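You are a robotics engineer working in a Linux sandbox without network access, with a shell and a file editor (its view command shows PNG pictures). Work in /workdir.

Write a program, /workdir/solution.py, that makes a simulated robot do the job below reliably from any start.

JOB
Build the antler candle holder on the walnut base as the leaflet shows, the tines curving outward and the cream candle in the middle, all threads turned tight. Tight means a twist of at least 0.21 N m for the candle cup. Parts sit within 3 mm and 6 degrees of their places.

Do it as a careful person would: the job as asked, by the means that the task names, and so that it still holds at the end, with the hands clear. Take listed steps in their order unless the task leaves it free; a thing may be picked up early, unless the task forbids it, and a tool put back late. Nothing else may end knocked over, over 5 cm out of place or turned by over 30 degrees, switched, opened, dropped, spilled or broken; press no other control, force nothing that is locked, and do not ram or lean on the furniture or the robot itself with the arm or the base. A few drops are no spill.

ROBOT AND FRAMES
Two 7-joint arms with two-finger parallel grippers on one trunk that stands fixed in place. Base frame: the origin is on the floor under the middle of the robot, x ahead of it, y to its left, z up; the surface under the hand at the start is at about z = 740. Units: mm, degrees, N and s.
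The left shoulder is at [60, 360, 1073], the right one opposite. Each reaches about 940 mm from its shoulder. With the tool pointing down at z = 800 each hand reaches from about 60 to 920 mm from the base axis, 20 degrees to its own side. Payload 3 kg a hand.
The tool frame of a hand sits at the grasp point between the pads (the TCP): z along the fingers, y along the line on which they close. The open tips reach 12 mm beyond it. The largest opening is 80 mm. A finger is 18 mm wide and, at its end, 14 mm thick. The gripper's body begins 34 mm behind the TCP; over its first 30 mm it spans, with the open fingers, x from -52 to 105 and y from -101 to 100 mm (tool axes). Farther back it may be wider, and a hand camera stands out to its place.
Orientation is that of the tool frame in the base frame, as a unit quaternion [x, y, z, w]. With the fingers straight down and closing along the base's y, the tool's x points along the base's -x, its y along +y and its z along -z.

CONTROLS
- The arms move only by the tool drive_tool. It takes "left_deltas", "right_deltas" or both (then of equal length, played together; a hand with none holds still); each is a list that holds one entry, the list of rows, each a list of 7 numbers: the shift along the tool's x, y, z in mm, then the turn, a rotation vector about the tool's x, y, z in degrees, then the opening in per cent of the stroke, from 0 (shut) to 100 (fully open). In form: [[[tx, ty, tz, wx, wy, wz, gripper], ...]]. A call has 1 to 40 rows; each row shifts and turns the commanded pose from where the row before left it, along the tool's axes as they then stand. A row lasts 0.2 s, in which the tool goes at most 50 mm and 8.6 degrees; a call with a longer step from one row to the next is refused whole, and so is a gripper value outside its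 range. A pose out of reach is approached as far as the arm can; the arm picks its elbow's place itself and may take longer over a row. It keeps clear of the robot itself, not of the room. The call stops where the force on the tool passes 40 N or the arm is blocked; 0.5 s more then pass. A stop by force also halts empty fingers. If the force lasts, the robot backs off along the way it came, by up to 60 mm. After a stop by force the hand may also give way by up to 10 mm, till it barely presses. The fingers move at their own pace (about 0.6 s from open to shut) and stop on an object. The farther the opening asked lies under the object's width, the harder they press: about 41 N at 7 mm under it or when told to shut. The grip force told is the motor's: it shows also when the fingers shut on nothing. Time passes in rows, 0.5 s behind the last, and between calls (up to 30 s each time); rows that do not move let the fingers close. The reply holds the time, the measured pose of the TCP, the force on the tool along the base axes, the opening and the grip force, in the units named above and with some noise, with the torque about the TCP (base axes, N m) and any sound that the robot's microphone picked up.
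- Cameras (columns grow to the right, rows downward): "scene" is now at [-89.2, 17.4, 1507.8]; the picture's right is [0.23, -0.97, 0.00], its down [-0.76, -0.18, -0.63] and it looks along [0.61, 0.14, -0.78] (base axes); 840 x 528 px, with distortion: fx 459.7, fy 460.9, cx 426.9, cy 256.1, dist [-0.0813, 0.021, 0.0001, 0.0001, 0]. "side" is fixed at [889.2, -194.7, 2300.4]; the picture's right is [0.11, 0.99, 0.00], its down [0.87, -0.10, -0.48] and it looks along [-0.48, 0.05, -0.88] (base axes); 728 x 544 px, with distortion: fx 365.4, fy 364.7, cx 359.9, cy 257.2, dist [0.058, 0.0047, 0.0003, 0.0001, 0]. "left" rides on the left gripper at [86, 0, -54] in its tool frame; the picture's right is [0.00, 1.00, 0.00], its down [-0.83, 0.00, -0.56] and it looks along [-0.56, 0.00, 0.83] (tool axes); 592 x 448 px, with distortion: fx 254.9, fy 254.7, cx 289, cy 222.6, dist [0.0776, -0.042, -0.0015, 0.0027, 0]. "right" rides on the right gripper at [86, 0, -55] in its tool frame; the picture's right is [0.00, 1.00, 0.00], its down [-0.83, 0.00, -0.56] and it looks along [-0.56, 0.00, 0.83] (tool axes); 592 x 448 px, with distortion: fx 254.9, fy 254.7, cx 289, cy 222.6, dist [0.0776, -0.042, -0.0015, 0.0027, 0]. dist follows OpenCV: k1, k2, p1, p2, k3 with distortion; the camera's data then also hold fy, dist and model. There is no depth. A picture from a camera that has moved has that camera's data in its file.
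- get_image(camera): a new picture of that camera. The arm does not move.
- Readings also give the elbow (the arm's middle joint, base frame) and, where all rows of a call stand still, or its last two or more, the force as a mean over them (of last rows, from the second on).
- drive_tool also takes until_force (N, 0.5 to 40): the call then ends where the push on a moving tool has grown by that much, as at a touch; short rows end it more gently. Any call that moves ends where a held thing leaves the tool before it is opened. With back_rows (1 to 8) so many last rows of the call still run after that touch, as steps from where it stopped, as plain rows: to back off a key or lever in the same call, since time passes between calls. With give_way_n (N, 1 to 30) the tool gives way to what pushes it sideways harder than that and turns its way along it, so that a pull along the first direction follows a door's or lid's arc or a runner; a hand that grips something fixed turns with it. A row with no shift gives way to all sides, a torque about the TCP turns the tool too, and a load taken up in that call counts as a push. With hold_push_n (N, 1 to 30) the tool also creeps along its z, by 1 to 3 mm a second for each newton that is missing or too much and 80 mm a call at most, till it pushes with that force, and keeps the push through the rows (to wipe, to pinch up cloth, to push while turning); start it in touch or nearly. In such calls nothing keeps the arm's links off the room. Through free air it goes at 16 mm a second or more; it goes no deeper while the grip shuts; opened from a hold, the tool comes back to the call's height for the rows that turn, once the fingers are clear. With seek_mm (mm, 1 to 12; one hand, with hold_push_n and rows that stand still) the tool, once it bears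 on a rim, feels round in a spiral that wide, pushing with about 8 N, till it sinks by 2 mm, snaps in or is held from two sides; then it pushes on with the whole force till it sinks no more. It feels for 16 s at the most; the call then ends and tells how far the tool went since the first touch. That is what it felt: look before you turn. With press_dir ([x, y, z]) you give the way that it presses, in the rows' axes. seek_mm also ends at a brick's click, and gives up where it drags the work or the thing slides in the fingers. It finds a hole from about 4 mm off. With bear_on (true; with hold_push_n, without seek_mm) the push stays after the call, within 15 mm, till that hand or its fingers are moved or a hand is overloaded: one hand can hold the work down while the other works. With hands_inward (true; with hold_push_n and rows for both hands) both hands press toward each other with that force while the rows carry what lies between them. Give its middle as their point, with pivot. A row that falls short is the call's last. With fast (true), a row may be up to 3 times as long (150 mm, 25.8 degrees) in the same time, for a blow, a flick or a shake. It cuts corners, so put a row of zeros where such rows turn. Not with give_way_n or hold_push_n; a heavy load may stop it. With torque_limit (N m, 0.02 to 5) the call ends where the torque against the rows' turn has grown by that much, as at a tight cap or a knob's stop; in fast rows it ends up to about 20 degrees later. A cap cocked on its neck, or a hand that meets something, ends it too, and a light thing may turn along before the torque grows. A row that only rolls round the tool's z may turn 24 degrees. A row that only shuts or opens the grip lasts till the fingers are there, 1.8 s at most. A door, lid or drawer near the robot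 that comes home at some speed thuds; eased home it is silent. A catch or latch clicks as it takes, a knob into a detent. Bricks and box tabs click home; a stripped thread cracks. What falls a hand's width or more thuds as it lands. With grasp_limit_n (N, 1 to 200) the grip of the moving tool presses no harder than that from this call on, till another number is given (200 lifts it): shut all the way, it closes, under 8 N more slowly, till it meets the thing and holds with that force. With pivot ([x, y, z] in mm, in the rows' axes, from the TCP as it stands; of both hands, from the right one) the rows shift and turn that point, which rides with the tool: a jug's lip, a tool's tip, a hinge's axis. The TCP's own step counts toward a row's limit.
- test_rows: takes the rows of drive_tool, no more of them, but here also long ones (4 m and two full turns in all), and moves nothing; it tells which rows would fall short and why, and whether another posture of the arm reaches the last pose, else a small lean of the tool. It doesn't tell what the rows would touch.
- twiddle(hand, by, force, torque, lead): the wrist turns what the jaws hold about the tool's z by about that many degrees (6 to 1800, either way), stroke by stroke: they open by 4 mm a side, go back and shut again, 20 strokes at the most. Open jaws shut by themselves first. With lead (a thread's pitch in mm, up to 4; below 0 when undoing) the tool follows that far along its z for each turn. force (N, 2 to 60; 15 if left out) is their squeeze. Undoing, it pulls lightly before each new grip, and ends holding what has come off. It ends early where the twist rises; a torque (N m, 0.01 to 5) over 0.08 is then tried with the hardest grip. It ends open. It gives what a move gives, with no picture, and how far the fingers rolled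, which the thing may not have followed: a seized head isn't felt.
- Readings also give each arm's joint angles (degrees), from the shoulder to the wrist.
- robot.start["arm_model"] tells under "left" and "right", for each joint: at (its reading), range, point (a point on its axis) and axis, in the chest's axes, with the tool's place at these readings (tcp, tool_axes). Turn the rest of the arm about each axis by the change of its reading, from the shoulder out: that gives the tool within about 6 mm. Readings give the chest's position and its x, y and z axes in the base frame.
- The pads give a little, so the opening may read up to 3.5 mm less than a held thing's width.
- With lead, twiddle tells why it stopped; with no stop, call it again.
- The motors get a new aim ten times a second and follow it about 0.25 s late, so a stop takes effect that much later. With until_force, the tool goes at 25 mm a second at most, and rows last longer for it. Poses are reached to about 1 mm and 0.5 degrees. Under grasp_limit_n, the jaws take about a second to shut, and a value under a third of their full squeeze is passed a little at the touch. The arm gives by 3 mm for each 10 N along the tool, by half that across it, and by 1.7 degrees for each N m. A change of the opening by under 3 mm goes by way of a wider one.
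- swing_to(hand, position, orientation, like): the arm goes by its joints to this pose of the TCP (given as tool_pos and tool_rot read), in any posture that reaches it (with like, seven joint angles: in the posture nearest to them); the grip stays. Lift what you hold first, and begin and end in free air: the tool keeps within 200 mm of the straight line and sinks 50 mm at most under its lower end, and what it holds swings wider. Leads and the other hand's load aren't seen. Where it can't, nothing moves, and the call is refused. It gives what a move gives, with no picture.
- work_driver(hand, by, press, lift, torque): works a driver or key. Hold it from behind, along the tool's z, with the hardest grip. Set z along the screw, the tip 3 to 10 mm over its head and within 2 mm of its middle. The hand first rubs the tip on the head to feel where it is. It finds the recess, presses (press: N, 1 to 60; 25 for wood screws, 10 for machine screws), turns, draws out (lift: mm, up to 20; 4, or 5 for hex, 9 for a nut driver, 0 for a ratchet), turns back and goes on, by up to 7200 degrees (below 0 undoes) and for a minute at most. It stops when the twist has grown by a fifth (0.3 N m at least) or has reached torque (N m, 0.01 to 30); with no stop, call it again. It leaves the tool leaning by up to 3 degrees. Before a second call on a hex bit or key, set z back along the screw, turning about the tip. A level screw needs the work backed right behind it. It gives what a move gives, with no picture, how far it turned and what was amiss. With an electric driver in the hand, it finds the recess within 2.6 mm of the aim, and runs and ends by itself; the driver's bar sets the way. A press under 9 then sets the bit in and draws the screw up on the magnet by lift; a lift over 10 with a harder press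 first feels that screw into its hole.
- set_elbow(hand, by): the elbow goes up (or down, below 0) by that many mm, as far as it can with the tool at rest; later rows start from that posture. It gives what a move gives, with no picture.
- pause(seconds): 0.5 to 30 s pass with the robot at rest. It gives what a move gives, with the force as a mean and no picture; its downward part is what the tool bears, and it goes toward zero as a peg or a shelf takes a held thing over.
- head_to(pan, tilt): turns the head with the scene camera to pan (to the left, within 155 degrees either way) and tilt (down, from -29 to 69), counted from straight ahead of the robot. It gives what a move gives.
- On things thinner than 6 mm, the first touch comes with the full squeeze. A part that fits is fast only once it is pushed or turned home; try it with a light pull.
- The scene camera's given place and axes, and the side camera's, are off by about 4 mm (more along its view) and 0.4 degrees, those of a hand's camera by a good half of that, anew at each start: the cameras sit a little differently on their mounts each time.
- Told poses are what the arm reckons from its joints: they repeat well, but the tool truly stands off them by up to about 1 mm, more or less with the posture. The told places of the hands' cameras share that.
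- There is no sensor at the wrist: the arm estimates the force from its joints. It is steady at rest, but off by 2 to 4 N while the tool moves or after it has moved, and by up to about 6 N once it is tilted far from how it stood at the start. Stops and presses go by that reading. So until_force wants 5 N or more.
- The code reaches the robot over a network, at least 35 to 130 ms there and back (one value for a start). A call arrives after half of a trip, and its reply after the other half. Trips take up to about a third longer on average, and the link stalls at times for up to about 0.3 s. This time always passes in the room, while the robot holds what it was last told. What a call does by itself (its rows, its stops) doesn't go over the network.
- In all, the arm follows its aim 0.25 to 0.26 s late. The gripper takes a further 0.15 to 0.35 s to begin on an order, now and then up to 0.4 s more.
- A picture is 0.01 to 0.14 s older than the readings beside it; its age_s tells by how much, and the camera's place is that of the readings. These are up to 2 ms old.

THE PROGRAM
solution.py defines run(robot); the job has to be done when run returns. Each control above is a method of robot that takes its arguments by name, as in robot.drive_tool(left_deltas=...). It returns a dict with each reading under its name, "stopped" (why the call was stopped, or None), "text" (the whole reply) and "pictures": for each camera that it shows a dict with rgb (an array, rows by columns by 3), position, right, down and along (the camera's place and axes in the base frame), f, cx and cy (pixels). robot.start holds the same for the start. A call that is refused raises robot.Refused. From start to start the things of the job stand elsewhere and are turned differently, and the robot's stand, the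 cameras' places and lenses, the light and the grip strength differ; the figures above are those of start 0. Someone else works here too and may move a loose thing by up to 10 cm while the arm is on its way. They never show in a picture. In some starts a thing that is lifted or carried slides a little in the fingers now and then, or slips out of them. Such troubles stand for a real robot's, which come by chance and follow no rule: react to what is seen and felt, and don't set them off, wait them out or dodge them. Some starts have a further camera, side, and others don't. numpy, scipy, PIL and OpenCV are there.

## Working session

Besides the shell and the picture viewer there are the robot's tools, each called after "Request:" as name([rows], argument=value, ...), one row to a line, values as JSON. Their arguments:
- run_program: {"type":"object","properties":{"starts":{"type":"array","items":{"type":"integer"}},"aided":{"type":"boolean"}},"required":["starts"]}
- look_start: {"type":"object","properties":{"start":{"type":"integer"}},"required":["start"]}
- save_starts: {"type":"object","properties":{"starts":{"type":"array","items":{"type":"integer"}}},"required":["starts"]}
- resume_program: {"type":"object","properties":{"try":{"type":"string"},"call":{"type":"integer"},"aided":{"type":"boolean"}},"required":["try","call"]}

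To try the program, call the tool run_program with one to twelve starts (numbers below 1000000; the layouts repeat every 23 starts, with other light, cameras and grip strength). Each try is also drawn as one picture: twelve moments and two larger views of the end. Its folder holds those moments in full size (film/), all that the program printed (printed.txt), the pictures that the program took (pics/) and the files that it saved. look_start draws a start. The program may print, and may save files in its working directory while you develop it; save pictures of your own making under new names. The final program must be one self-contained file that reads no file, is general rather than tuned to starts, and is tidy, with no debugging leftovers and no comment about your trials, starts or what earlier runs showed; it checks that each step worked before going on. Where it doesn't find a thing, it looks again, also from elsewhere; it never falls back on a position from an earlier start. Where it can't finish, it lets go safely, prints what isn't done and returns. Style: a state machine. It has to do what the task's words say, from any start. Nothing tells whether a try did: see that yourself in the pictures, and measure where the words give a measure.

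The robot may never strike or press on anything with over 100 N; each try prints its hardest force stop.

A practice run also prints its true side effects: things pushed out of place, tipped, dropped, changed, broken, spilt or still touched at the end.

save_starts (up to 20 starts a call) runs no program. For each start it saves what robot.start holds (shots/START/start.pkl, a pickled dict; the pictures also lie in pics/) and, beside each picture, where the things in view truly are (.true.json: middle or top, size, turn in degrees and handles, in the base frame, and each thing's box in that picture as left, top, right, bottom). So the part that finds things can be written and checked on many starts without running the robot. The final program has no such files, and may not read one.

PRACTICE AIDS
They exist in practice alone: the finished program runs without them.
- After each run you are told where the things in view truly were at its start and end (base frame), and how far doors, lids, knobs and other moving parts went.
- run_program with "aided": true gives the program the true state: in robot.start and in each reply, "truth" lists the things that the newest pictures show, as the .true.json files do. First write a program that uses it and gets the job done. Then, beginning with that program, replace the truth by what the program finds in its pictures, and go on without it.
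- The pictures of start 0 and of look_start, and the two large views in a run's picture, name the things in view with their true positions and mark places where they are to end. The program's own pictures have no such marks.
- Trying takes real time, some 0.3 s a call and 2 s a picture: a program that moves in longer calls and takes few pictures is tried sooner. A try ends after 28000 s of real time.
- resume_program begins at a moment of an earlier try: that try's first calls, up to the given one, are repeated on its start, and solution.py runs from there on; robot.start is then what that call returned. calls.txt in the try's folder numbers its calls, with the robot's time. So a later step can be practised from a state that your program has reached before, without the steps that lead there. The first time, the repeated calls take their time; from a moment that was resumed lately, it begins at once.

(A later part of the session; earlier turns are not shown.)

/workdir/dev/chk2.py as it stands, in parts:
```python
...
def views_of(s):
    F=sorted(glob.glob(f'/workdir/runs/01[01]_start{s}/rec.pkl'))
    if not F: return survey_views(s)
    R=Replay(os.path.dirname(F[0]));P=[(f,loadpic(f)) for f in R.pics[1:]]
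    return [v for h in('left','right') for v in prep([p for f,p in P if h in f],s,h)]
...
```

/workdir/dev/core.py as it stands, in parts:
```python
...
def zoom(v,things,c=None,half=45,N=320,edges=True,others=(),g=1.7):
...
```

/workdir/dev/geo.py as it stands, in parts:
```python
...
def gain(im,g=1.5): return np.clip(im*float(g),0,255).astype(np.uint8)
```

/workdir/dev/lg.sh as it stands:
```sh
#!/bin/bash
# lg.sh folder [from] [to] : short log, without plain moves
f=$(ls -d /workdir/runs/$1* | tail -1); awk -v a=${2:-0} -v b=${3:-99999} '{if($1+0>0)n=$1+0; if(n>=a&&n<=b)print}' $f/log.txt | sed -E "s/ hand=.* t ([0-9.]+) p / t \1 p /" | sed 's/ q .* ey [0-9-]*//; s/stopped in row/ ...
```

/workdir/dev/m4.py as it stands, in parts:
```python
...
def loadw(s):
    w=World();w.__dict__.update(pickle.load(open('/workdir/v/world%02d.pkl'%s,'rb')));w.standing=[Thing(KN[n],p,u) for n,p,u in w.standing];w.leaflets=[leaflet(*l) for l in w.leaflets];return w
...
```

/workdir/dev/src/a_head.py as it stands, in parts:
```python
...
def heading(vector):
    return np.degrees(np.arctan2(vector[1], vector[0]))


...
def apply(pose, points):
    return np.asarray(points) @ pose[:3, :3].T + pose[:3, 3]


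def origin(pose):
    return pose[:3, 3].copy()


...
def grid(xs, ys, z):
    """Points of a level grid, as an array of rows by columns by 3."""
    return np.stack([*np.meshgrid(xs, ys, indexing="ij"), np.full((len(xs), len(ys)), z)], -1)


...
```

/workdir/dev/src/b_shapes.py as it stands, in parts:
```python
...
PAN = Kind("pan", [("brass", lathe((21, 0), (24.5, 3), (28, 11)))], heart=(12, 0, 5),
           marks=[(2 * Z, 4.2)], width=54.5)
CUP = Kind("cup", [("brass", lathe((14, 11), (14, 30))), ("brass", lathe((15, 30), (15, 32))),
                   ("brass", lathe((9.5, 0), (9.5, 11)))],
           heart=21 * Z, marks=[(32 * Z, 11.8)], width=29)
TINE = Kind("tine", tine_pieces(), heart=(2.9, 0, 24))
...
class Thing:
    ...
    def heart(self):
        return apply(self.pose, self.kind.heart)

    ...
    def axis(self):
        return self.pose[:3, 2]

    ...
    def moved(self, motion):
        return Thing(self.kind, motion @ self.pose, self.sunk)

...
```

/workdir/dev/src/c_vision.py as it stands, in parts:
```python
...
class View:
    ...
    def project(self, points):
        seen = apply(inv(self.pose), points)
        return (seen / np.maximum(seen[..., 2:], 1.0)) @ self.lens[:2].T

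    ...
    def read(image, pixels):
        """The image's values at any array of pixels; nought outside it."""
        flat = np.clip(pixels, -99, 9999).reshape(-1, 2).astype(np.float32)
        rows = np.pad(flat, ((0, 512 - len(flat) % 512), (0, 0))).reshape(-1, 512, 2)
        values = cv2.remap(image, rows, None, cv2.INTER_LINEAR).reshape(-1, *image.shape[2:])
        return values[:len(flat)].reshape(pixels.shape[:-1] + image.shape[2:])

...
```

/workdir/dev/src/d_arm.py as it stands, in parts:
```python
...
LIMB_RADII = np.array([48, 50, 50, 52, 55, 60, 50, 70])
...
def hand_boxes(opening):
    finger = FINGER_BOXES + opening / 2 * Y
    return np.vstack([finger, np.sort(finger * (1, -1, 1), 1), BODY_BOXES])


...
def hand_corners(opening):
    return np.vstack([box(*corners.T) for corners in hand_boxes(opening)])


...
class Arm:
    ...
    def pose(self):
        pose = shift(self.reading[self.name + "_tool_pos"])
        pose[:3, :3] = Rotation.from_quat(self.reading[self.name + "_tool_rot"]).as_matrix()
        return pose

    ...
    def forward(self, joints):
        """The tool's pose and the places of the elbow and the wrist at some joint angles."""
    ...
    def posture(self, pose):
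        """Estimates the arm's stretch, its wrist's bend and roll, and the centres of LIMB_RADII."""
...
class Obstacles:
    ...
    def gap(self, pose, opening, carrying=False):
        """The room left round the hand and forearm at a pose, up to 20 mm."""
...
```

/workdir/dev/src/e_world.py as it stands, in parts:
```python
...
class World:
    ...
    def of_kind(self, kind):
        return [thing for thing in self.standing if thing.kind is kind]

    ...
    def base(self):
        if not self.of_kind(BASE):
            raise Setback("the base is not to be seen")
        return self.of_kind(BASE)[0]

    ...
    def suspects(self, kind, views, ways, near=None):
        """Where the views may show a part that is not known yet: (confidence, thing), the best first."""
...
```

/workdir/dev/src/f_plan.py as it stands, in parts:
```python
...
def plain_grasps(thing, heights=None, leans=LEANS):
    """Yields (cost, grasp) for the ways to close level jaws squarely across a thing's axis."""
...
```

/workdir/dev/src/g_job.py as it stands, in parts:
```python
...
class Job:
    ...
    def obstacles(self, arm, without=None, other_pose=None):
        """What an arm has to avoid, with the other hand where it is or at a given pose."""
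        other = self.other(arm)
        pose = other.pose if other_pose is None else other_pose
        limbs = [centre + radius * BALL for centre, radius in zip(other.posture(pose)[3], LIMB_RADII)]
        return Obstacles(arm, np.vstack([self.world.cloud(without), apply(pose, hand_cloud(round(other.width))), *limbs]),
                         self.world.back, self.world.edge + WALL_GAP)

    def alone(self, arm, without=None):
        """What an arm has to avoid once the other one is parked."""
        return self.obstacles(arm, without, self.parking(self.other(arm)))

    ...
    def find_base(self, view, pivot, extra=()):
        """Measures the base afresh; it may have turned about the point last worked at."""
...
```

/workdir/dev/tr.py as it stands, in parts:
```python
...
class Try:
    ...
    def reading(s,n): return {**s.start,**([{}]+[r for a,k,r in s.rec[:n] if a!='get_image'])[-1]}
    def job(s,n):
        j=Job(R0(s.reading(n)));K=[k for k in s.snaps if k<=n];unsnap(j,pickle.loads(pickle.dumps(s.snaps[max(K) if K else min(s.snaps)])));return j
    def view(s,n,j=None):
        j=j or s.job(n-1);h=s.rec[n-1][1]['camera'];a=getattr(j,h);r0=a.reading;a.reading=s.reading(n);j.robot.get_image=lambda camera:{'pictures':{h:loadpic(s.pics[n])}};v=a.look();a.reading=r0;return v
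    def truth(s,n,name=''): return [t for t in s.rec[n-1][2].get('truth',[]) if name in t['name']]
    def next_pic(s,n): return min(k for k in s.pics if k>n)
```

View /workdir/v/a.png

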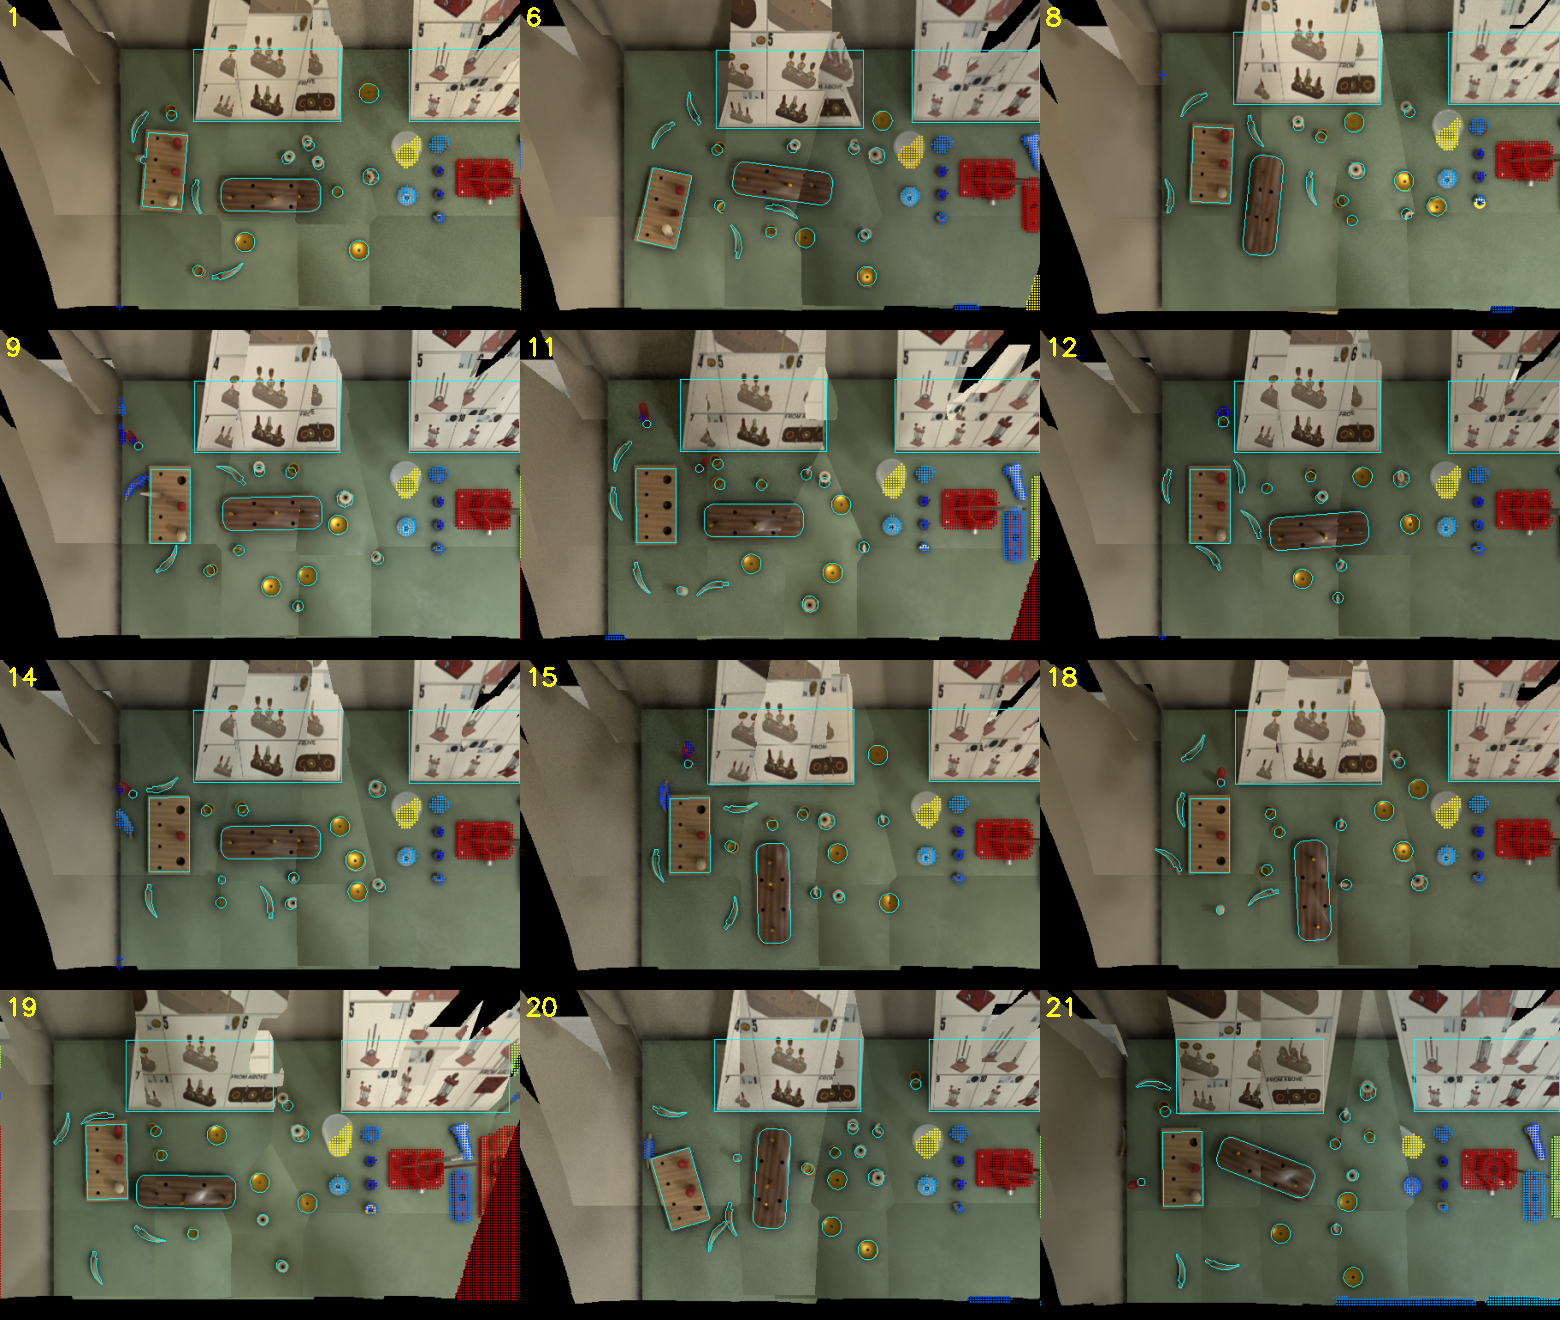

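```bash
cd /workdir/dev; cat >> tr.py <<'E'
def why(ob,p,op):
    c=apply(p,hand_corners(round(op)));st,b,r,L=ob.arm.posture(p)
    own=apply(inv(p),ob.points);D=np.array([norm(own-own.clip(l,h),axis=1) for l,h in hand_boxes(op)]);i,k=np.unravel_index(D.argmin(),D.shape)
    return 'st %.0f bend %.0f roll %.0f | z %.1f body %.0f wall %.0f limbwall %.0f limb %.0f box%d %.0f %s'%(st,b,r,c[:,2].min()-740,c[-72:,2].min()-740,(ob.walls-c[:,:2]).min(),((ob.walls-L[:,:2]).min(1)-LIMB_RADII).min(),(ob.tree.query(L)[0]-LIMB_RADII).min(),i,D.min(),ob.points[k].round())
def sheet(ims,n=4,f='a'):
    ims=ims+[ims[0]*0]*(-len(ims)%n);cv2.imwrite('/workdir/v/%s.png'%f,np.vstack([np.hstack(ims[i:i+n]) for i in range(0,len(ims),n)])[...,::-1])
E
cat > p5.py <<'E'
from tr import *
T=Try('018_start36');ims=[]
K=[n for n in sorted(T.pics) if n>412];j=T.job(412);V=[T.view(n,j) for n in K];w=j.world;t=w.of_kind(CUP)[0];print(t.axis)
ob=j.alone(j.right,t)
for c,g in plain_grasps(t):
    if g.play==16: print('%.1f %.1f'%(c,g.flaw),g.pose[:3,2],why(ob,g.pose,g.opening))
near=sorted(V,key=lambda v:norm(origin(v.pose)-t.heart))[:8]
ims=[zoom(v,[t],half=30,N=300,edges=False) for v in near[:8:2]]
T=Try('018_start30');j=T.job(205);v=T.view(205,j);w=j.world;p=w.of_kind(PAN)[0];w.standing.remove(p)
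print([(x['centre'],x.get('tilt')) for x in T.truth(205,'pan')])
S=w.suspects(PAN,[v],fallen_rests,p.heart);print([(round(c,2),t.heart.round(),t.axis.round(1)) for c,t in S[:5]])
ims+=[zoom(v,[t],half=45,N=300) for c,t in S[:2]]+[zoom(T.view(T.next_pic(205),j),[],c=p.heart,half=45,N=300)];sheet(ims)
E
rm ../v/a.png; python p5.py
```

```text
[0.35 0.94 0.  ]
0.0 16.0 [ 0.  0. -1.] st 641 bend 43 roll -35 | z 3.0 body 49 wall 237 limbwall 293 limb 53 box0 0 [661. -14. 747.]
1.5 8.5 [-0.09 -0.24 -0.97] st 682 bend 65 roll -29 | z 2.4 body 42 wall 228 limbwall 272 limb 53 box0 0 [660. -15. 752.]
1.5 23.5 [ 0.09  0.24 -0.97] st 608 bend 26 roll -48 | z 2.4 body 35 wall 243 limbwall 310 limb 61 box0 0 [660. -15. 746.]
3.0 1.0 [-0.17 -0.47 -0.87] st 727 bend 94 roll -29 | z 2.6 body 29 wall 220 limbwall 251 limb 44 box0 0 [660. -15. 752.]
2.8 30.0 [ 0.16  0.44 -0.88] st 589 bend 18 roll -66 | z 2.5 body 11 wall 249 limbwall 323 limb 66 box0 0 [661. -14. 747.]
4.5 0.0 [-0.24 -0.66 -0.71] st 774 bend 107 roll -28 | z 2.6 body 11 wall 214 limbwall 234 limb 19 box0 0 [660. -15. 752.]
4.2 37.0 [ 0.23  0.63 -0.74] st 577 bend 17 roll -82 | z -14.4 body -14 wall 255 limbwall 334 limb 61 box0 0 [661. -14. 747.]
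5.8 0.0 [-0.29 -0.8  -0.53] st 813 bend 117 roll -29 | z -4.7 body -5 wall 211 limbwall 222 limb -7 box0 0 [661. -14. 747.]
0.0 16.0 [-0. -0. -1.] st 641 bend 43 roll -215 | z 3.0 body 49 wall 237 limbwall 293 limb 53 box4 0 [661. -14. 747.]
1.5 23.5 [ 0.09  0.24 -0.97] st 608 bend 26 roll 132 | z 2.4 body 42 wall 243 limbwall 310 limb 61 box4 0 [660. -15. 746.]
1.5 8.5 [-0.09 -0.24 -0.97] st 682 bend 65 roll -209 | z 2.4 body 35 wall 228 limbwall 272 limb 53 box4 0 [660. -15. 752.]
3.0 31.0 [ 0.17  0.47 -0.87] st 587 bend 18 roll 111 | z 2.6 body 29 wall 250 limbwall 324 limb 67 box4 0 [661. -14. 747.]
2.8 2.0 [-0.16 -0.44 -0.88] st 720 bend 93 roll -210 | z 2.5 body 11 wall 221 limbwall 254 limb 47 box4 0 [660. -15. 752.]
4.5 38.5 [ 0.24  0.66 -0.71] st 575 bend 17 roll 97 | z 2.6 body 11 wall 256 limbwall 336 limb 56 box4 0 [661. -14. 747.]
4.2 0.0 [-0.23 -0.63 -0.74] st 764 bend 105 roll -209 | z -14.4 body -14 wall 215 limbwall 237 limb 24 box4 0 [656. -20. 755.]
5.8 45.0 [ 0.29  0.8  -0.53] st 571 bend 13 roll 99 | z -4.7 body -5 wall 259 limbwall 344 limb 28 box4 0 [660. -15. 752.]
[([624.0, 266.0, 819.0], 0), ([625.0, 67.0, 819.0], 0), ([448.0, 1.0, 745.0], 0)]
[(np.float64(0.92), array([463.,   1., 746.]), array([ 0.,  0., -1.])), (np.float64(0.79), array([461.,   1., 745.]), array([ 0., -0.,  1.]))]
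```

View /workdir/v/a.png

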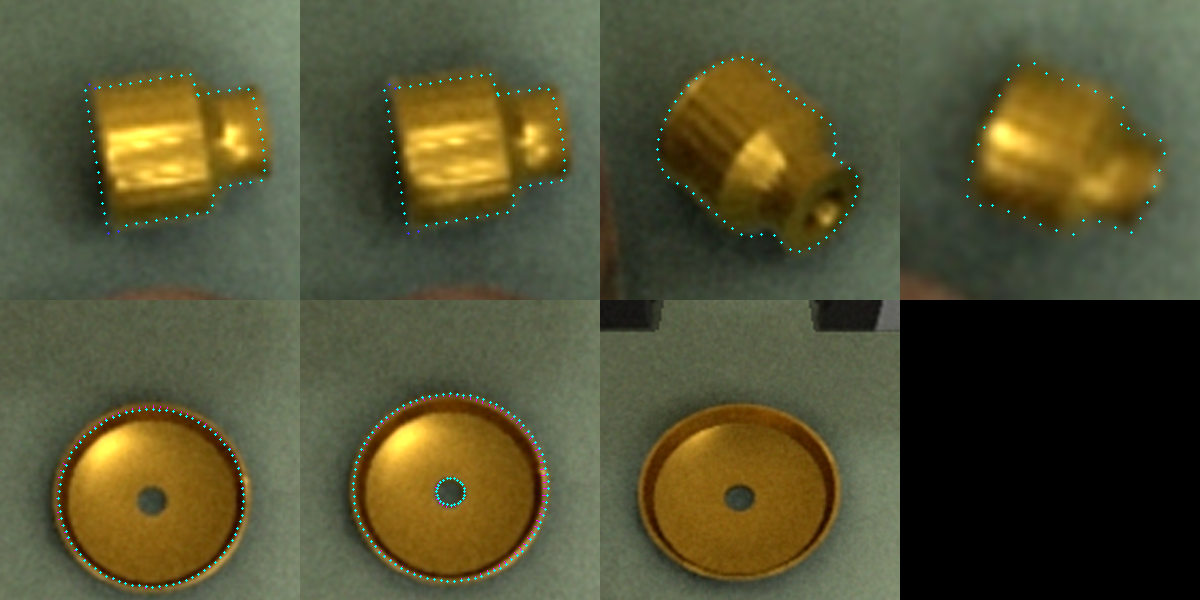

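```bash
cd /workdir/dev; ./lg.sh 018_start25 440 513 | grep -v "fit base" | sed 's/(left hand).*//' | cut -c1-110 | head -30; echo; ./lg.sh 018_start25 686 699 all | sed 's/(left hand).*//' | cut -c1-110;  echo; ./lg.sh 018_start33 300 375 | grep "chose\|locate\|!!" | cut -c1-110; echo;  ./lg.sh 018_start45 598 608 all | cut -c1-120
```

```text
440 l 21 until_for=6.0 t 794.3 p [699.7 60.9 754.4] F [1 1 1] w 16.5 31
 chose tine [700.6 59.8 748. ] right HAND_OVER lean 0 open 34
 locate tine 0.96 at [700.7 58.5 748.1] moved [0.1 -1.3 0. ] turn [0. 0. -0.]
452 r 9 until_for=9.0 t 813.3 p [712.3 52.3 753.3] F [0 1 1] w 34.3 0
453 r 1 grasp_lim=200 t 814.5 p [712.3 52.3 753.4] F [0 1 1] w 16.5 31
== hand_over left 7 tine call 454 real 1848
 best tine #0 0.46 moved [1.7 1.5 1.5] turn [-1.5 0.2 -0.2]
462 l 8 until_for=9.0 t 833.8 p [633.9 75.5 893.4] F [0 0 2] w 27.0 0
463 l 1 grasp_lim=200 t 835.0 p [633.6 76.2 893.7] F [0 1 2] w 11.9 31
== mount left 7 tine call 465 real 1888
 best tine #0 0.52 moved [-0.5 -0.1 -0.8] turn [-0.2 -0. 0. ]
473 l 18 until_for=6.0 t 853.9 p [518.5 45.4 850.2] F [1 0 1] w 11.9 30 STOP 6 
476 l 18 until_for=6.0 t 857.4 p [517.5 45.7 850.1] F [1 1 0] w 11.9 31 STOP 5 
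480 l 18 until_for=6.0 t 862.1 p [521.1 46.2 848.9] F [1 1 0] w 11.9 31 STOP 6 
483 l 18 until_for=6.0 t 865.6 p [519.5 43.9 849.9] F [1 2 0] w 11.9 31 STOP 6 
487 l 18 until_for=6.0 t 870.2 p [518.5 47.1 849.7] F [2 1 1] w 11.9 31 STOP 6 
490 l 18 until_for=6.0 t 873.9 p [515.9 45.4 849.7] F [1 1 1] w 11.9 31 STOP 6 
493 l 18 until_for=6.0 t 878.1 p [522.8 46.3 848. ] F [1 1 0] w 11.9 31 STOP 7 
497 l 18 until_for=6.0 t 883.2 p [517.3 43.4 849.5] F [1 1 1] w 11.9 31 STOP 6 
500 l 18 until_for=6.0 t 886.8 p [516.6 47.1 849.8] F [1 2 2] w 11.9 32 STOP 5 
503 l 18 until_for=6.0 t 890.5 p [520.9 43.8 849.5] F [1 1 0] w 11.9 30 STOP 4 
507 l 18 until_for=6.0 t 895.3 p [521.3 47.7 849.1] F [1 1 0] w 11.9 31 STOP 7 
!! Setback('the tine does not find its seat')
== recover left 7 tine call 508 real 2010
== set_down left 7 tine call 509 real 2013
513 l 21 until_for=6.0 t 910.8 p [699.5 82.8 808. ] F [1 0 2] w 0.0 24 STOP 13 
!! Setback('the tine slipped out of the fingers')
== recover left 7 tine call 513 real 2035

686 l 5 t 1226.0 p [517.4 147.1 874.1] F [1 0 -2] w 26.5 0
687 pic left
 fit base 0.72 at [468.2 108.7 778. ] moved [-0.1 0.1 -0. ] turn [0. -0. -0.2]
 best tine #0 0.63 moved [-0.5 0.3 0.1] turn [-0. -0. 2.7]
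== choose left 4 tine call 687 real 2549
 chose tine [478.3 497.8 748. ] left SET_DOWN lean 31 open 46
== pick left 4 tine call 687 real 2552
688 l 4 t 1231.5 p [517.5 147.4 903.6] F [2 2 -1] w 26.5 0
689 l swi 0 t 1234.5 p [454.5 468. 904.1] F [2 2 -1] w 26.5 0
690 l 6 t 1236.2 p [455.1 468. 808.4] F [2 2 1] w 26.5 0
691 l 1 t 1237.4 p [455. 468. 808.5] F [2 2 1] w 46.4 0
692 pic left
 locate tine 0.76 at [477.5 495.8 748. ] moved [-0.8 -2. 0. ] turn [0. -0. 0.7]
693 l 4 t 1238.8 p [454.2 467.7 797.9] F [1 1 0] w 46.4 0
694 l 9 until_for=9.0 t 1241.2 p [454.2 474.7 755.3] F [1 2 3] w 46.2 0
695 l 1 grasp_lim=200 t 1242.2 p [454.6 474. 755.2] F [2 2 0] w 16.2 4 STOP 1 
696 l 5 t 1243.8 p [454.1 464.3 809.9] F [0 2 -1] w 9.7 31
== set_down left 4 tine call 696 real 2574
697 l 5 t 1247.9 p [453.7 464.9 869.1] F [2 1 -1] w 9.7 32
698 l swi 0 t 1248.8 p [456.5 463.7 869.6] F [3 2 -1] w 0.0 21 heard: thud stopped 
!! Setback('the tine slipped out of the fingers')
== recover left 4 tine call 698 real 2584
== choose left 4 tine call 698 real 2584
== survey left 4 tine call 698 real 2584
699 l swi 0 t 1251.2 p [439.8 375.5 1000.1] F [1 1 -1] w 0.0 21

 chose cup [736.9 220.8 755. ] left SET_DOWN lean 11 open 37
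 locate cup 0.00 at [736.9 220.8 755. ] moved [0. 0. 0.] turn [-0. 0. 0.]
!! Setback('the cup is not where it was')
 chose cup [736.9 220.8 755. ] left SET_DOWN lean 11 open 37
 locate cup 0.05 at [735. 217.2 755. ] moved [-1.9 -3.6 -0. ] turn [0. -0. 0.9]
!! Setback('the cup is not where it was')
 chose cup [736.8 220.8 755. ] left SET_DOWN lean 11 open 37
 locate cup 0.00 at [736.8 220.8 755. ] moved [0. 0. 0.] turn [0. -0. -0.]
!! Setback('the cup is not where it was')
 chose cup [736.8 220.7 755. ] left SET_DOWN lean 15 open 42
 locate cup 0.84 at [736.3 220.9 755. ] moved [-0.5 0.2 0. ] turn [0. -0. 0.6]

598 l 1 t 1174.0 p [644.7 135.7 832.4] F [2 0 2] w 25.9 0
== check left 7 tine call 598 real 2326
599 l 5 t 1175.7 p [656.8 134.8 874.9] F [0 2 1] w 25.9 0
600 pic left
 fit base 0.86 at [613.2 210.1 778. ] moved [-0.1 -0.1 -0. ] turn [-0. -0. 0.3]
 best tine #0 0.37 moved [-0.2 -0.1 0.8] turn [-0. -0.1 -0.4]
601 l 5 t 1177.7 p [689. 136.8 915.5] F [-1 1 1] w 25.9 0
602 l 1 t 1179.3 p [689. 136.8 915.6] F [-1 1 1] w 79.7 0
603 pic left
 fit base 0.88 at [613.4 210.3 778. ] moved [0.3 0.2 -0. ] turn [-0. -0. -0.1]
 best tine #0 0.36 moved [-0.4 -0.1 1.8] turn [0. -0. -2.2]
== choose left 6 tine call 603 real 2334
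 chose tine [372.6 394.4 748. ] left SET_DOWN lean 28 open 34
== pick left 6 tine call 603 real 2334
604 l 1 t 1181.6 p [689. 136.8 915.6] F [-1 1 1] w 34.6 0
605 l 5 t 1183.7 p [607.8 137.4 915.8] F [1 0 1] w 34.6 0
606 l swi 0 t 1185.6 p [612.7 213.7 891.3] F [-1 2 4] w 34.4 0 stopped (left hand): force passed its limit at 40 N (the 
!! Setback('stopped (left hand): force passed its limit at 40 N (the readings are from after the stop)
== recover left 6 tine call 606 real 2342
607 l 4 t 1187.0 p [612.7 212.6 935.8] F [-1 0 1] w 34.0 0
== choose left 6 tine call 607 real 2345
== survey left 6 tine call 607 real 2345
608 l swi 0 t 1191.3 p [439.5 425.4 1000.2] F [0 0 2] w 34.0 0
```

```bash
cd /workdir/dev; grep -E '^695 ' ../runs/018_start25/log.txt | cut -c1-260; cat > p6.py <<'E'
from tr import *
T=Try('018_start45');j=T.job(603);a=j.left;q0=np.array(T.reading(605)['left_joint angles']);k=T.rec[605][1];q1=np.array(k['like']);qs=np.array(T.reading(606)['left_joint angles'])
print(q0,q1,qs,(qs-q0)/(q1-q0),k['position'],sep='\n');ob=j.obstacles(a)
for q in np.linspace(q0,q1,14)[:7]: t=a.forward(q)[0];print(origin(t).round(),round(ob.gap(t,34)))
T=Try('018_start25');C=(TINE.corners.min(0)+TINE.corners.max(0))/2
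j=T.job(465);n=T.next_pic(465);j.left.reading=T.reading(n);v=T.view(n,j);t=j.left.load;x=min(T.truth(n,'tine'),key=lambda x:norm(t.heart-x['centre']));j.find_base(v,j.world.base.heart,[t])
print(x['centre'],x['yaw'],x['tilt'],apply(t.pose,C),heading(t.pose[:3,0]),T.truth(n,'base')[0]['centre'],T.truth(n,'base')[0]['yaw'],origin(j.world.base.pose),heading(j.world.base.pose[:3,0]))
ims=[zoom(v,[t,j.world.base],c=origin(t.pose),half=60,N=400,others=j.world.things+[t])]
j=T.job(454);j.right.reading=T.reading(458)
for n in [m for m in T.pics if 454<m<462]: ims.append(zoom(T.view(n,j),[j.right.load],half=55,N=400))
sheet(ims,3)
E
python p6.py
```

```text
695 l dri 1 grasp_lim=200 t 1242.2 p [454.6 474.  755.2] F [2 2 0] Tz -0.18 w 16.2 4 q -11 23 -2 144 -87 29 -25 ey 400 stopped in row 1 (left hand): the force on the tool passed its limit at 40 N (the readings are from after the 
[  14.6   23.1    7.1  109.4    0.8   57.1 -159.2]
[ -27.42   -8.21   25.01  178.44   69.03   33.64 -164.64]
[  10.2   21.5    5.8  116.6   -8.4   49.5 -140.4]
[ 0.1   0.05 -0.07  0.1  -0.13  0.32 -3.46]
[263.4784199677278, 346.4358119280562, 808.2581957379336]
[608. 138. 916.] 20
[587. 152. 908.] 20
[566. 167. 900.] 20
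[545. 181. 893.] 20
[522. 196. 885.] 20
[499. 211. 878.] 20
[476. 227. 870.] 20
[517.0, 45.0, 849.0] -82.0 2 [517.81  46.53 850.8 ] 9.127886207100836 [471.0, 88.0, 797.0] -81.0 [472.09  89.25 740.  ] 98.7563062341847
```

View /workdir/v/a.png

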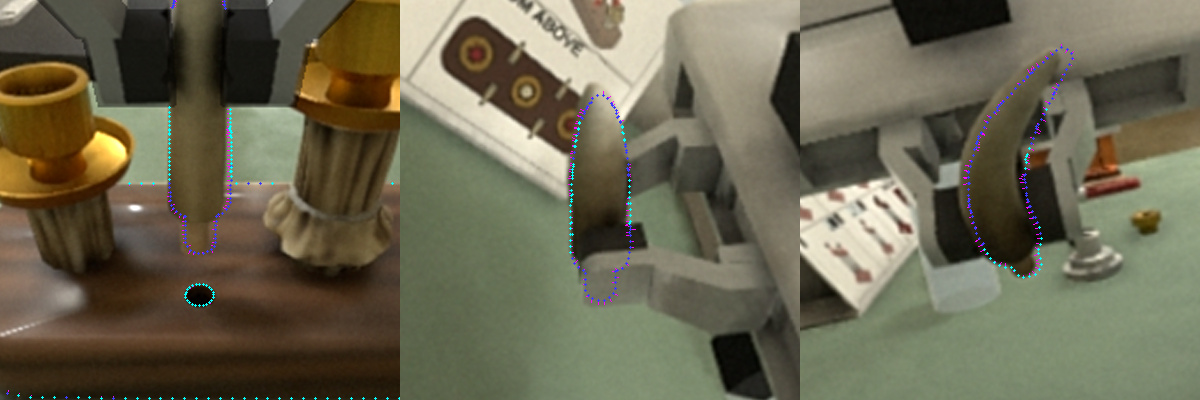

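```bash
cd /workdir/dev; tail -2 /tmp/b.txt | cut -c1-200; cat > p7.py <<'E'
from m4 import *
from tr import sheet
H=[(8,603,516),(9,712,475),(11,679,626),(12,731,531),(14,700,555),(15,586,501),(15,790,480),(18,749,489),(19,813,610),(20,712,518),(21,735,653),(21,904,560),(4,912,411),(1,920,-180),(6,839,-161)]
ims=[]
for s,x,y in H:
    V=views_of(s);w=loadw(s);c=np.array([x,y,750.]);v=min([v for v in V if v.read(v.open,v.project(c))],key=lambda v:norm(origin(v.pose)-c))
    G=grid(np.linspace(x+120,x-120,300),np.linspace(y+100,y-140,300),748.);im=gain(v.read(v.rgb,v.project(G)),1.9)
    k=int((y+100-w.edge-15)/.8);cv2.line(im,(k,0),(k,300),(255,255,0),1)
    cv2.putText(im,str(s),(250,25),0,.8,(255,255,0),2);ims.append(im)
    print(s,w.edge,[(t['centre'],t['yaw'],t.get('tilt')) for t in truth(s) if norm(np.array(t['centre'])-c)<60 and ('tine' in t['name'] or 'pan' in t['name'])])
sheet(ims,5)
E
python p7.py
```

```text
All done.
21 ey 369 sim 516 cpu 53 {'CHOO': 16, 'PICK': 10, 'SET_': 18} cro:r49o9g2 sle:l15 cup:r tin:r15 tin:l30 NO tine [[904.0, 560.0]] NO tine [[904.0, 560.0]]
8 542.5 [([610.0, 526.0, 746.0], -113.0, 92)]
9 542.5 [([698.0, 439.0, 793.0], 0.0, 0), ([723.0, 499.0, 746.0], 17.0, 92)]
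11 640.0 [([677.0, 619.0, 746.0], 73.0, 92)]
12 542.5 [([727.0, 525.0, 746.0], 59.0, 92)]
14 547.5 [([703.0, 529.0, 746.0], -90.0, 92)]
15 542.5 [([579.0, 494.0, 746.0], 74.0, 92)]
15 542.5 [([777.0, 471.0, 746.0], 62.0, 92)]
18 542.5 [([743.0, 482.0, 746.0], 63.0, 92)]
19 740.0 [([803.0, 616.0, 746.0], -15.0, 92)]
20 540.0 [([712.0, 518.0, 754.0], -94.0, 106)]
21 645.0 [([735.0, 653.0, 746.0], 95.0, 125)]
21 645.0 [([898.0, 568.0, 746.0], -34.0, 92)]
4 542.5 [([902.0, 417.0, 746.0], -7.0, 92)]
1 545.0 [([906.0, -179.0, 745.0], 23.0, 0)]
6 592.5 [([826.0, -160.0, 745.0], 134.0, 0)]
```

View /workdir/v/a.png

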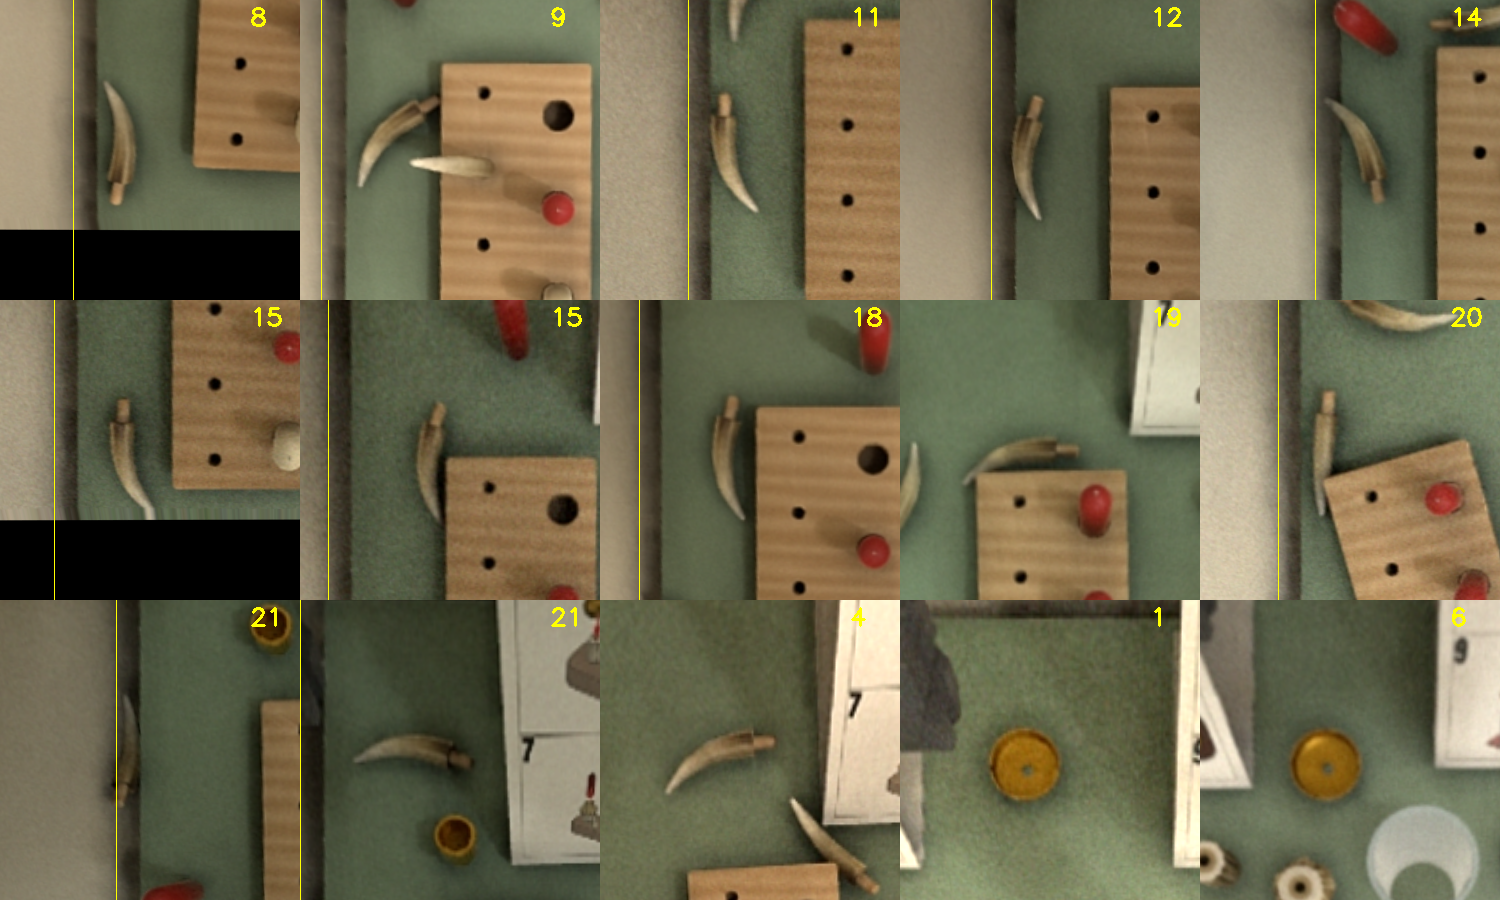

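```bash
cd /workdir/dev; cat > p8.py <<'E'
from tr import *
import re
for f in sorted(glob.glob('/workdir/runs/'+sys.argv[1])):
    L=[l for l in open(f+'/printed.txt') if 'slipped' in l]
    if not L: continue
    try: T=Try(os.path.basename(f))
    except Exception: continue
    for l in L:
        m=re.match(r'call (\d+) (\w+): the (.*) slipped',l);n=int(m[1]);name=m[3].split()[-1];k=T.rec[n-1][1];h=k.get('hand') or ('left' if 'left_deltas' in k else 'right');p=np.array(T.reading(n)[h+'_tool_pos'])
        g=max(i for i in range(n) if 'grasp_limit_n' in T.rec[i][1]);o=''
        X_=[x for a in sorted(T.pics) if n<a<n+25 for x in T.truth(a,name)]
        if X_: x=min(X_,key=lambda x:norm((p-x['centre'])[:2]));o='lands %s tilt %s'%((x['centre']-p*(1,1,0)).round(),x.get('tilt'))
        print(f[14:],n,m[2],name,'z %.0f'%(p[2]-740),'after %.0fs'%(T.reading(n)['t']-T.rec[g][2]['t']),'F',T.rec[g][2][h+'_gripper_force'],o)
E
python p8.py '01[3-8]*'
```

```text
013_start10 60 PICK sleeve z 80 after 2s F 45.0 lands [-12.  28. 755.] tilt 90
016_start10 586 PICK candle z 115 after 2s F 45.0 lands [  1.   0. 783.] tilt 0
016_start10 628 SET_DOWN tine z 72 after 13s F 45.0 
017_start21 72 PICK tine z 68 after 2s F 40.0 lands [ -3. -45. 746.] tilt 92
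017_start22 360 PICK tine z 68 after 2s F 20.9 
018_start25 57 MOUNT sleeve z 128 after 5s F 31.2 lands [ 38.  38. 755.] tilt 90
018_start25 82 PICK sleeve z 80 after 2s F 31.3 lands [ -2.  -4. 757.] tilt 0
018_start25 513 SET_DOWN tine z 68 after 76s F 31.3 lands [  0. -24. 755.] tilt 108
018_start25 698 SET_DOWN tine z 130 after 7s F 4.2 lands [ 84.  90. 736.] tilt 88
018_start30 41 MOUNT sleeve z 123 after 4s F 27.2 lands [116. -55. 757.] tilt 0
018_start33 153 PICK cup z 82 after 2s F 27.0 lands [  5.  30. 755.] tilt 90
018_start33 584 PICK tine z 68 after 2s F 27.2 lands [-14. -16. 746.] tilt 92
018_start36 38 MOUNT crown z 88 after 4s F 38.1 lands [ 34.  39. 753.] tilt 180
018_start36 219 MOUNT pan z 135 after 5s F 37.9 lands [-27. -44. 745.] tilt 0
018_start36 262 PICK cup z 81 after 2s F 37.6 lands [-59. 565. 756.] tilt 0
```

```bash
cd /workdir/dev; cat > p9.py <<'E'
from tr import *
ims=[]
def near(T,name,n0,n1,tilt,k=2):
    o=[]
    for n in sorted(T.pics):
        if n0<n<n1:
            for x in T.truth(n,name):
                if abs(x.get('tilt',0)-tilt)<20:
                    v=T.view(n);c=np.array(x['centre'])
                    if v.read(v.open,v.project(c)): o.append((norm(origin(v.pose)-c),n,v,c))
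    return [zoom(v,[],c=c,half=32,N=300) for d,n,v,c in sorted(o)[:k]]
T=Try('018_start36');print([(x['name'],x.get('tilt')) for x in T.truth(max(T.pics)) if 'antler' in x['name']]);ims+=near(T,'crown',0,38,0)+near(T,'crown',38,110,180,3)
print(T.truth(max(T.pics),'crown'),T.truth(max(T.pics),'sleeve')[0])
T=Try('018_start25');ims+=near(T,'sleeve',57,200,90,3);print(sorted({x.get('tilt') for n in T.pics for x in T.truth(n,'sleeve')}));ims+=near(T,'sleeve',57,200,180,1)+near(T,'sleeve',20,60,0,1)
T=Try('013_start10');print(sorted({x.get('tilt') for n in T.pics for x in T.truth(n,'sleeve')}))
sheet(ims,5)
E
python p9.py; ./lg.sh 018_start36 38 80 | grep "chose\|locate\|best"
```

```text
[('knobbly antler crown', 180), ('antler sleeve', 0), ('antler sleeve', 0), ('antler sleeve', 0), ('antler tine', 92), ('antler tine', 92), ('antler tine', 92), ('antler tine', 92)]
[{'name': 'knobbly antler crown', 'centre': [623.0, 118.0, 793.0], 'size': [48.0, 46.0, 26.0], 'yaw': -161.0, 'tilt': 180, 'foot_top_z': [780.0, 806.0]}] {'name': 'antler sleeve', 'centre': [623.0, 118.0, 823.0], 'size': [31.0, 29.0, 34.0], 'yaw': -100.0, 'tilt': 0, 'foot_top_z': [806.0, 840.0]}
[0, 90, 180]
[0, 90]
 chose crown [530.1 -19.8 755. ] left MOUNT lean 0 open 62
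 locate crown 0.82 at [528.4 -20.5 755. ] moved [-1.8 -0.6 0. ] turn [0. -0. 1.]
 best crown #0 0.58 moved [-1.2 -0.3 0.1] turn [-0.2 0.2 -0. ]
 best crown #0 0.49 moved [0.4 -0. 0.7] turn [-0. 0. -1.]
 best crown #0 0.53 moved [0. -0.3 0.4] turn [-0. -0. -0.4]
 chose sleeve [513.4 61.6 760. ] left MOUNT lean 0 open 46
 locate sleeve 0.95 at [514.6 61.1 760. ] moved [1.2 -0.6 0. ] turn [-0. -0. -1.6]
```

View /workdir/v/a.png

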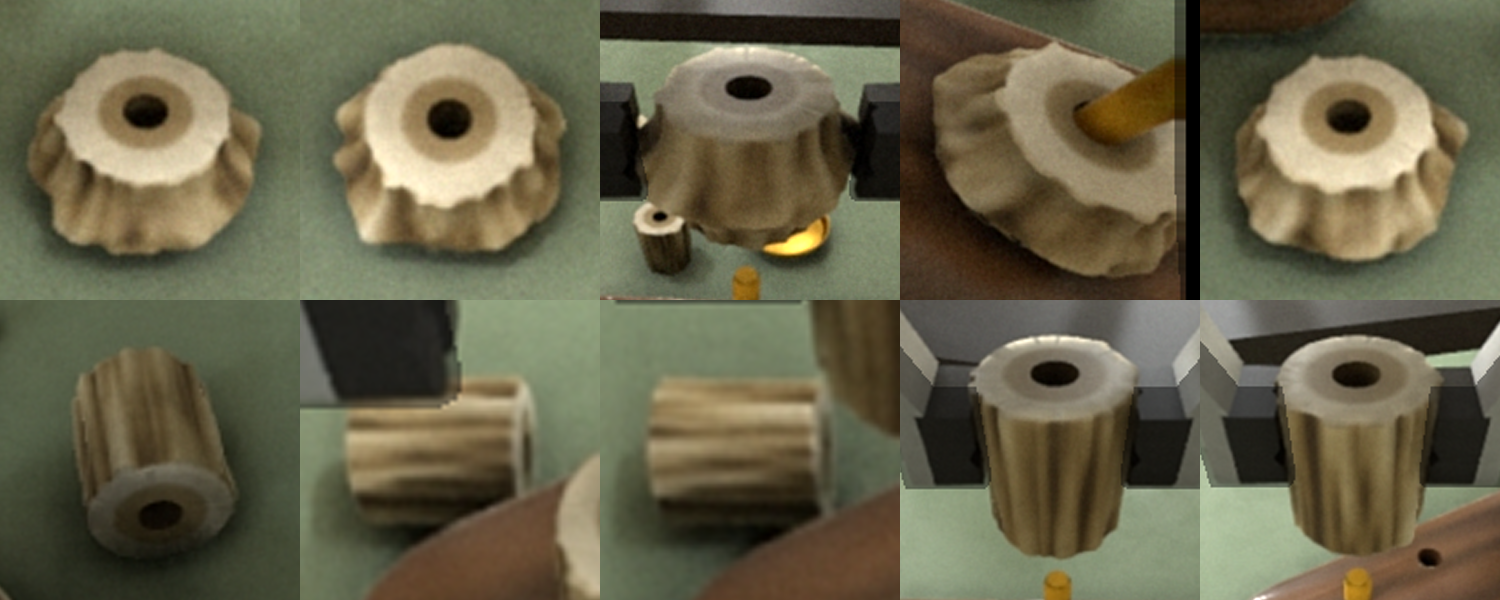

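```bash
cd /workdir/dev; cat > p10.py <<'E'
from tr import *
ims=[]
for name in('018_start36','018_start26','018_start27','018_start39','018_start45'):
    T=Try(name);n0=max(n for n,S in T.snaps.items() if S['state']=='MOUNT' and S['n']==17);n=T.next_pic(n0);j=T.job(n0);v=T.view(n,j);x=T.truth(n,'crown')[0];t=j.left.held.moved(v.tool);print(x['tilt'],x['size'],x['centre'][2]-v.tool[2,3])
    ims.append(zoom(v,[],c=x['centre'],half=32,N=300))
sheet(ims,5)
E
python p10.py
```

```text
180 [48.0, 46.0, 26.0] -4.397606154886944
0 [48.0, 46.0, 26.0] -4.208580976772851
0 [48.0, 46.0, 26.0] -3.347463197061984
0 [48.0, 46.0, 26.0] -2.646017782578838
0 [48.0, 46.0, 26.0] -3.4381279296994762
```

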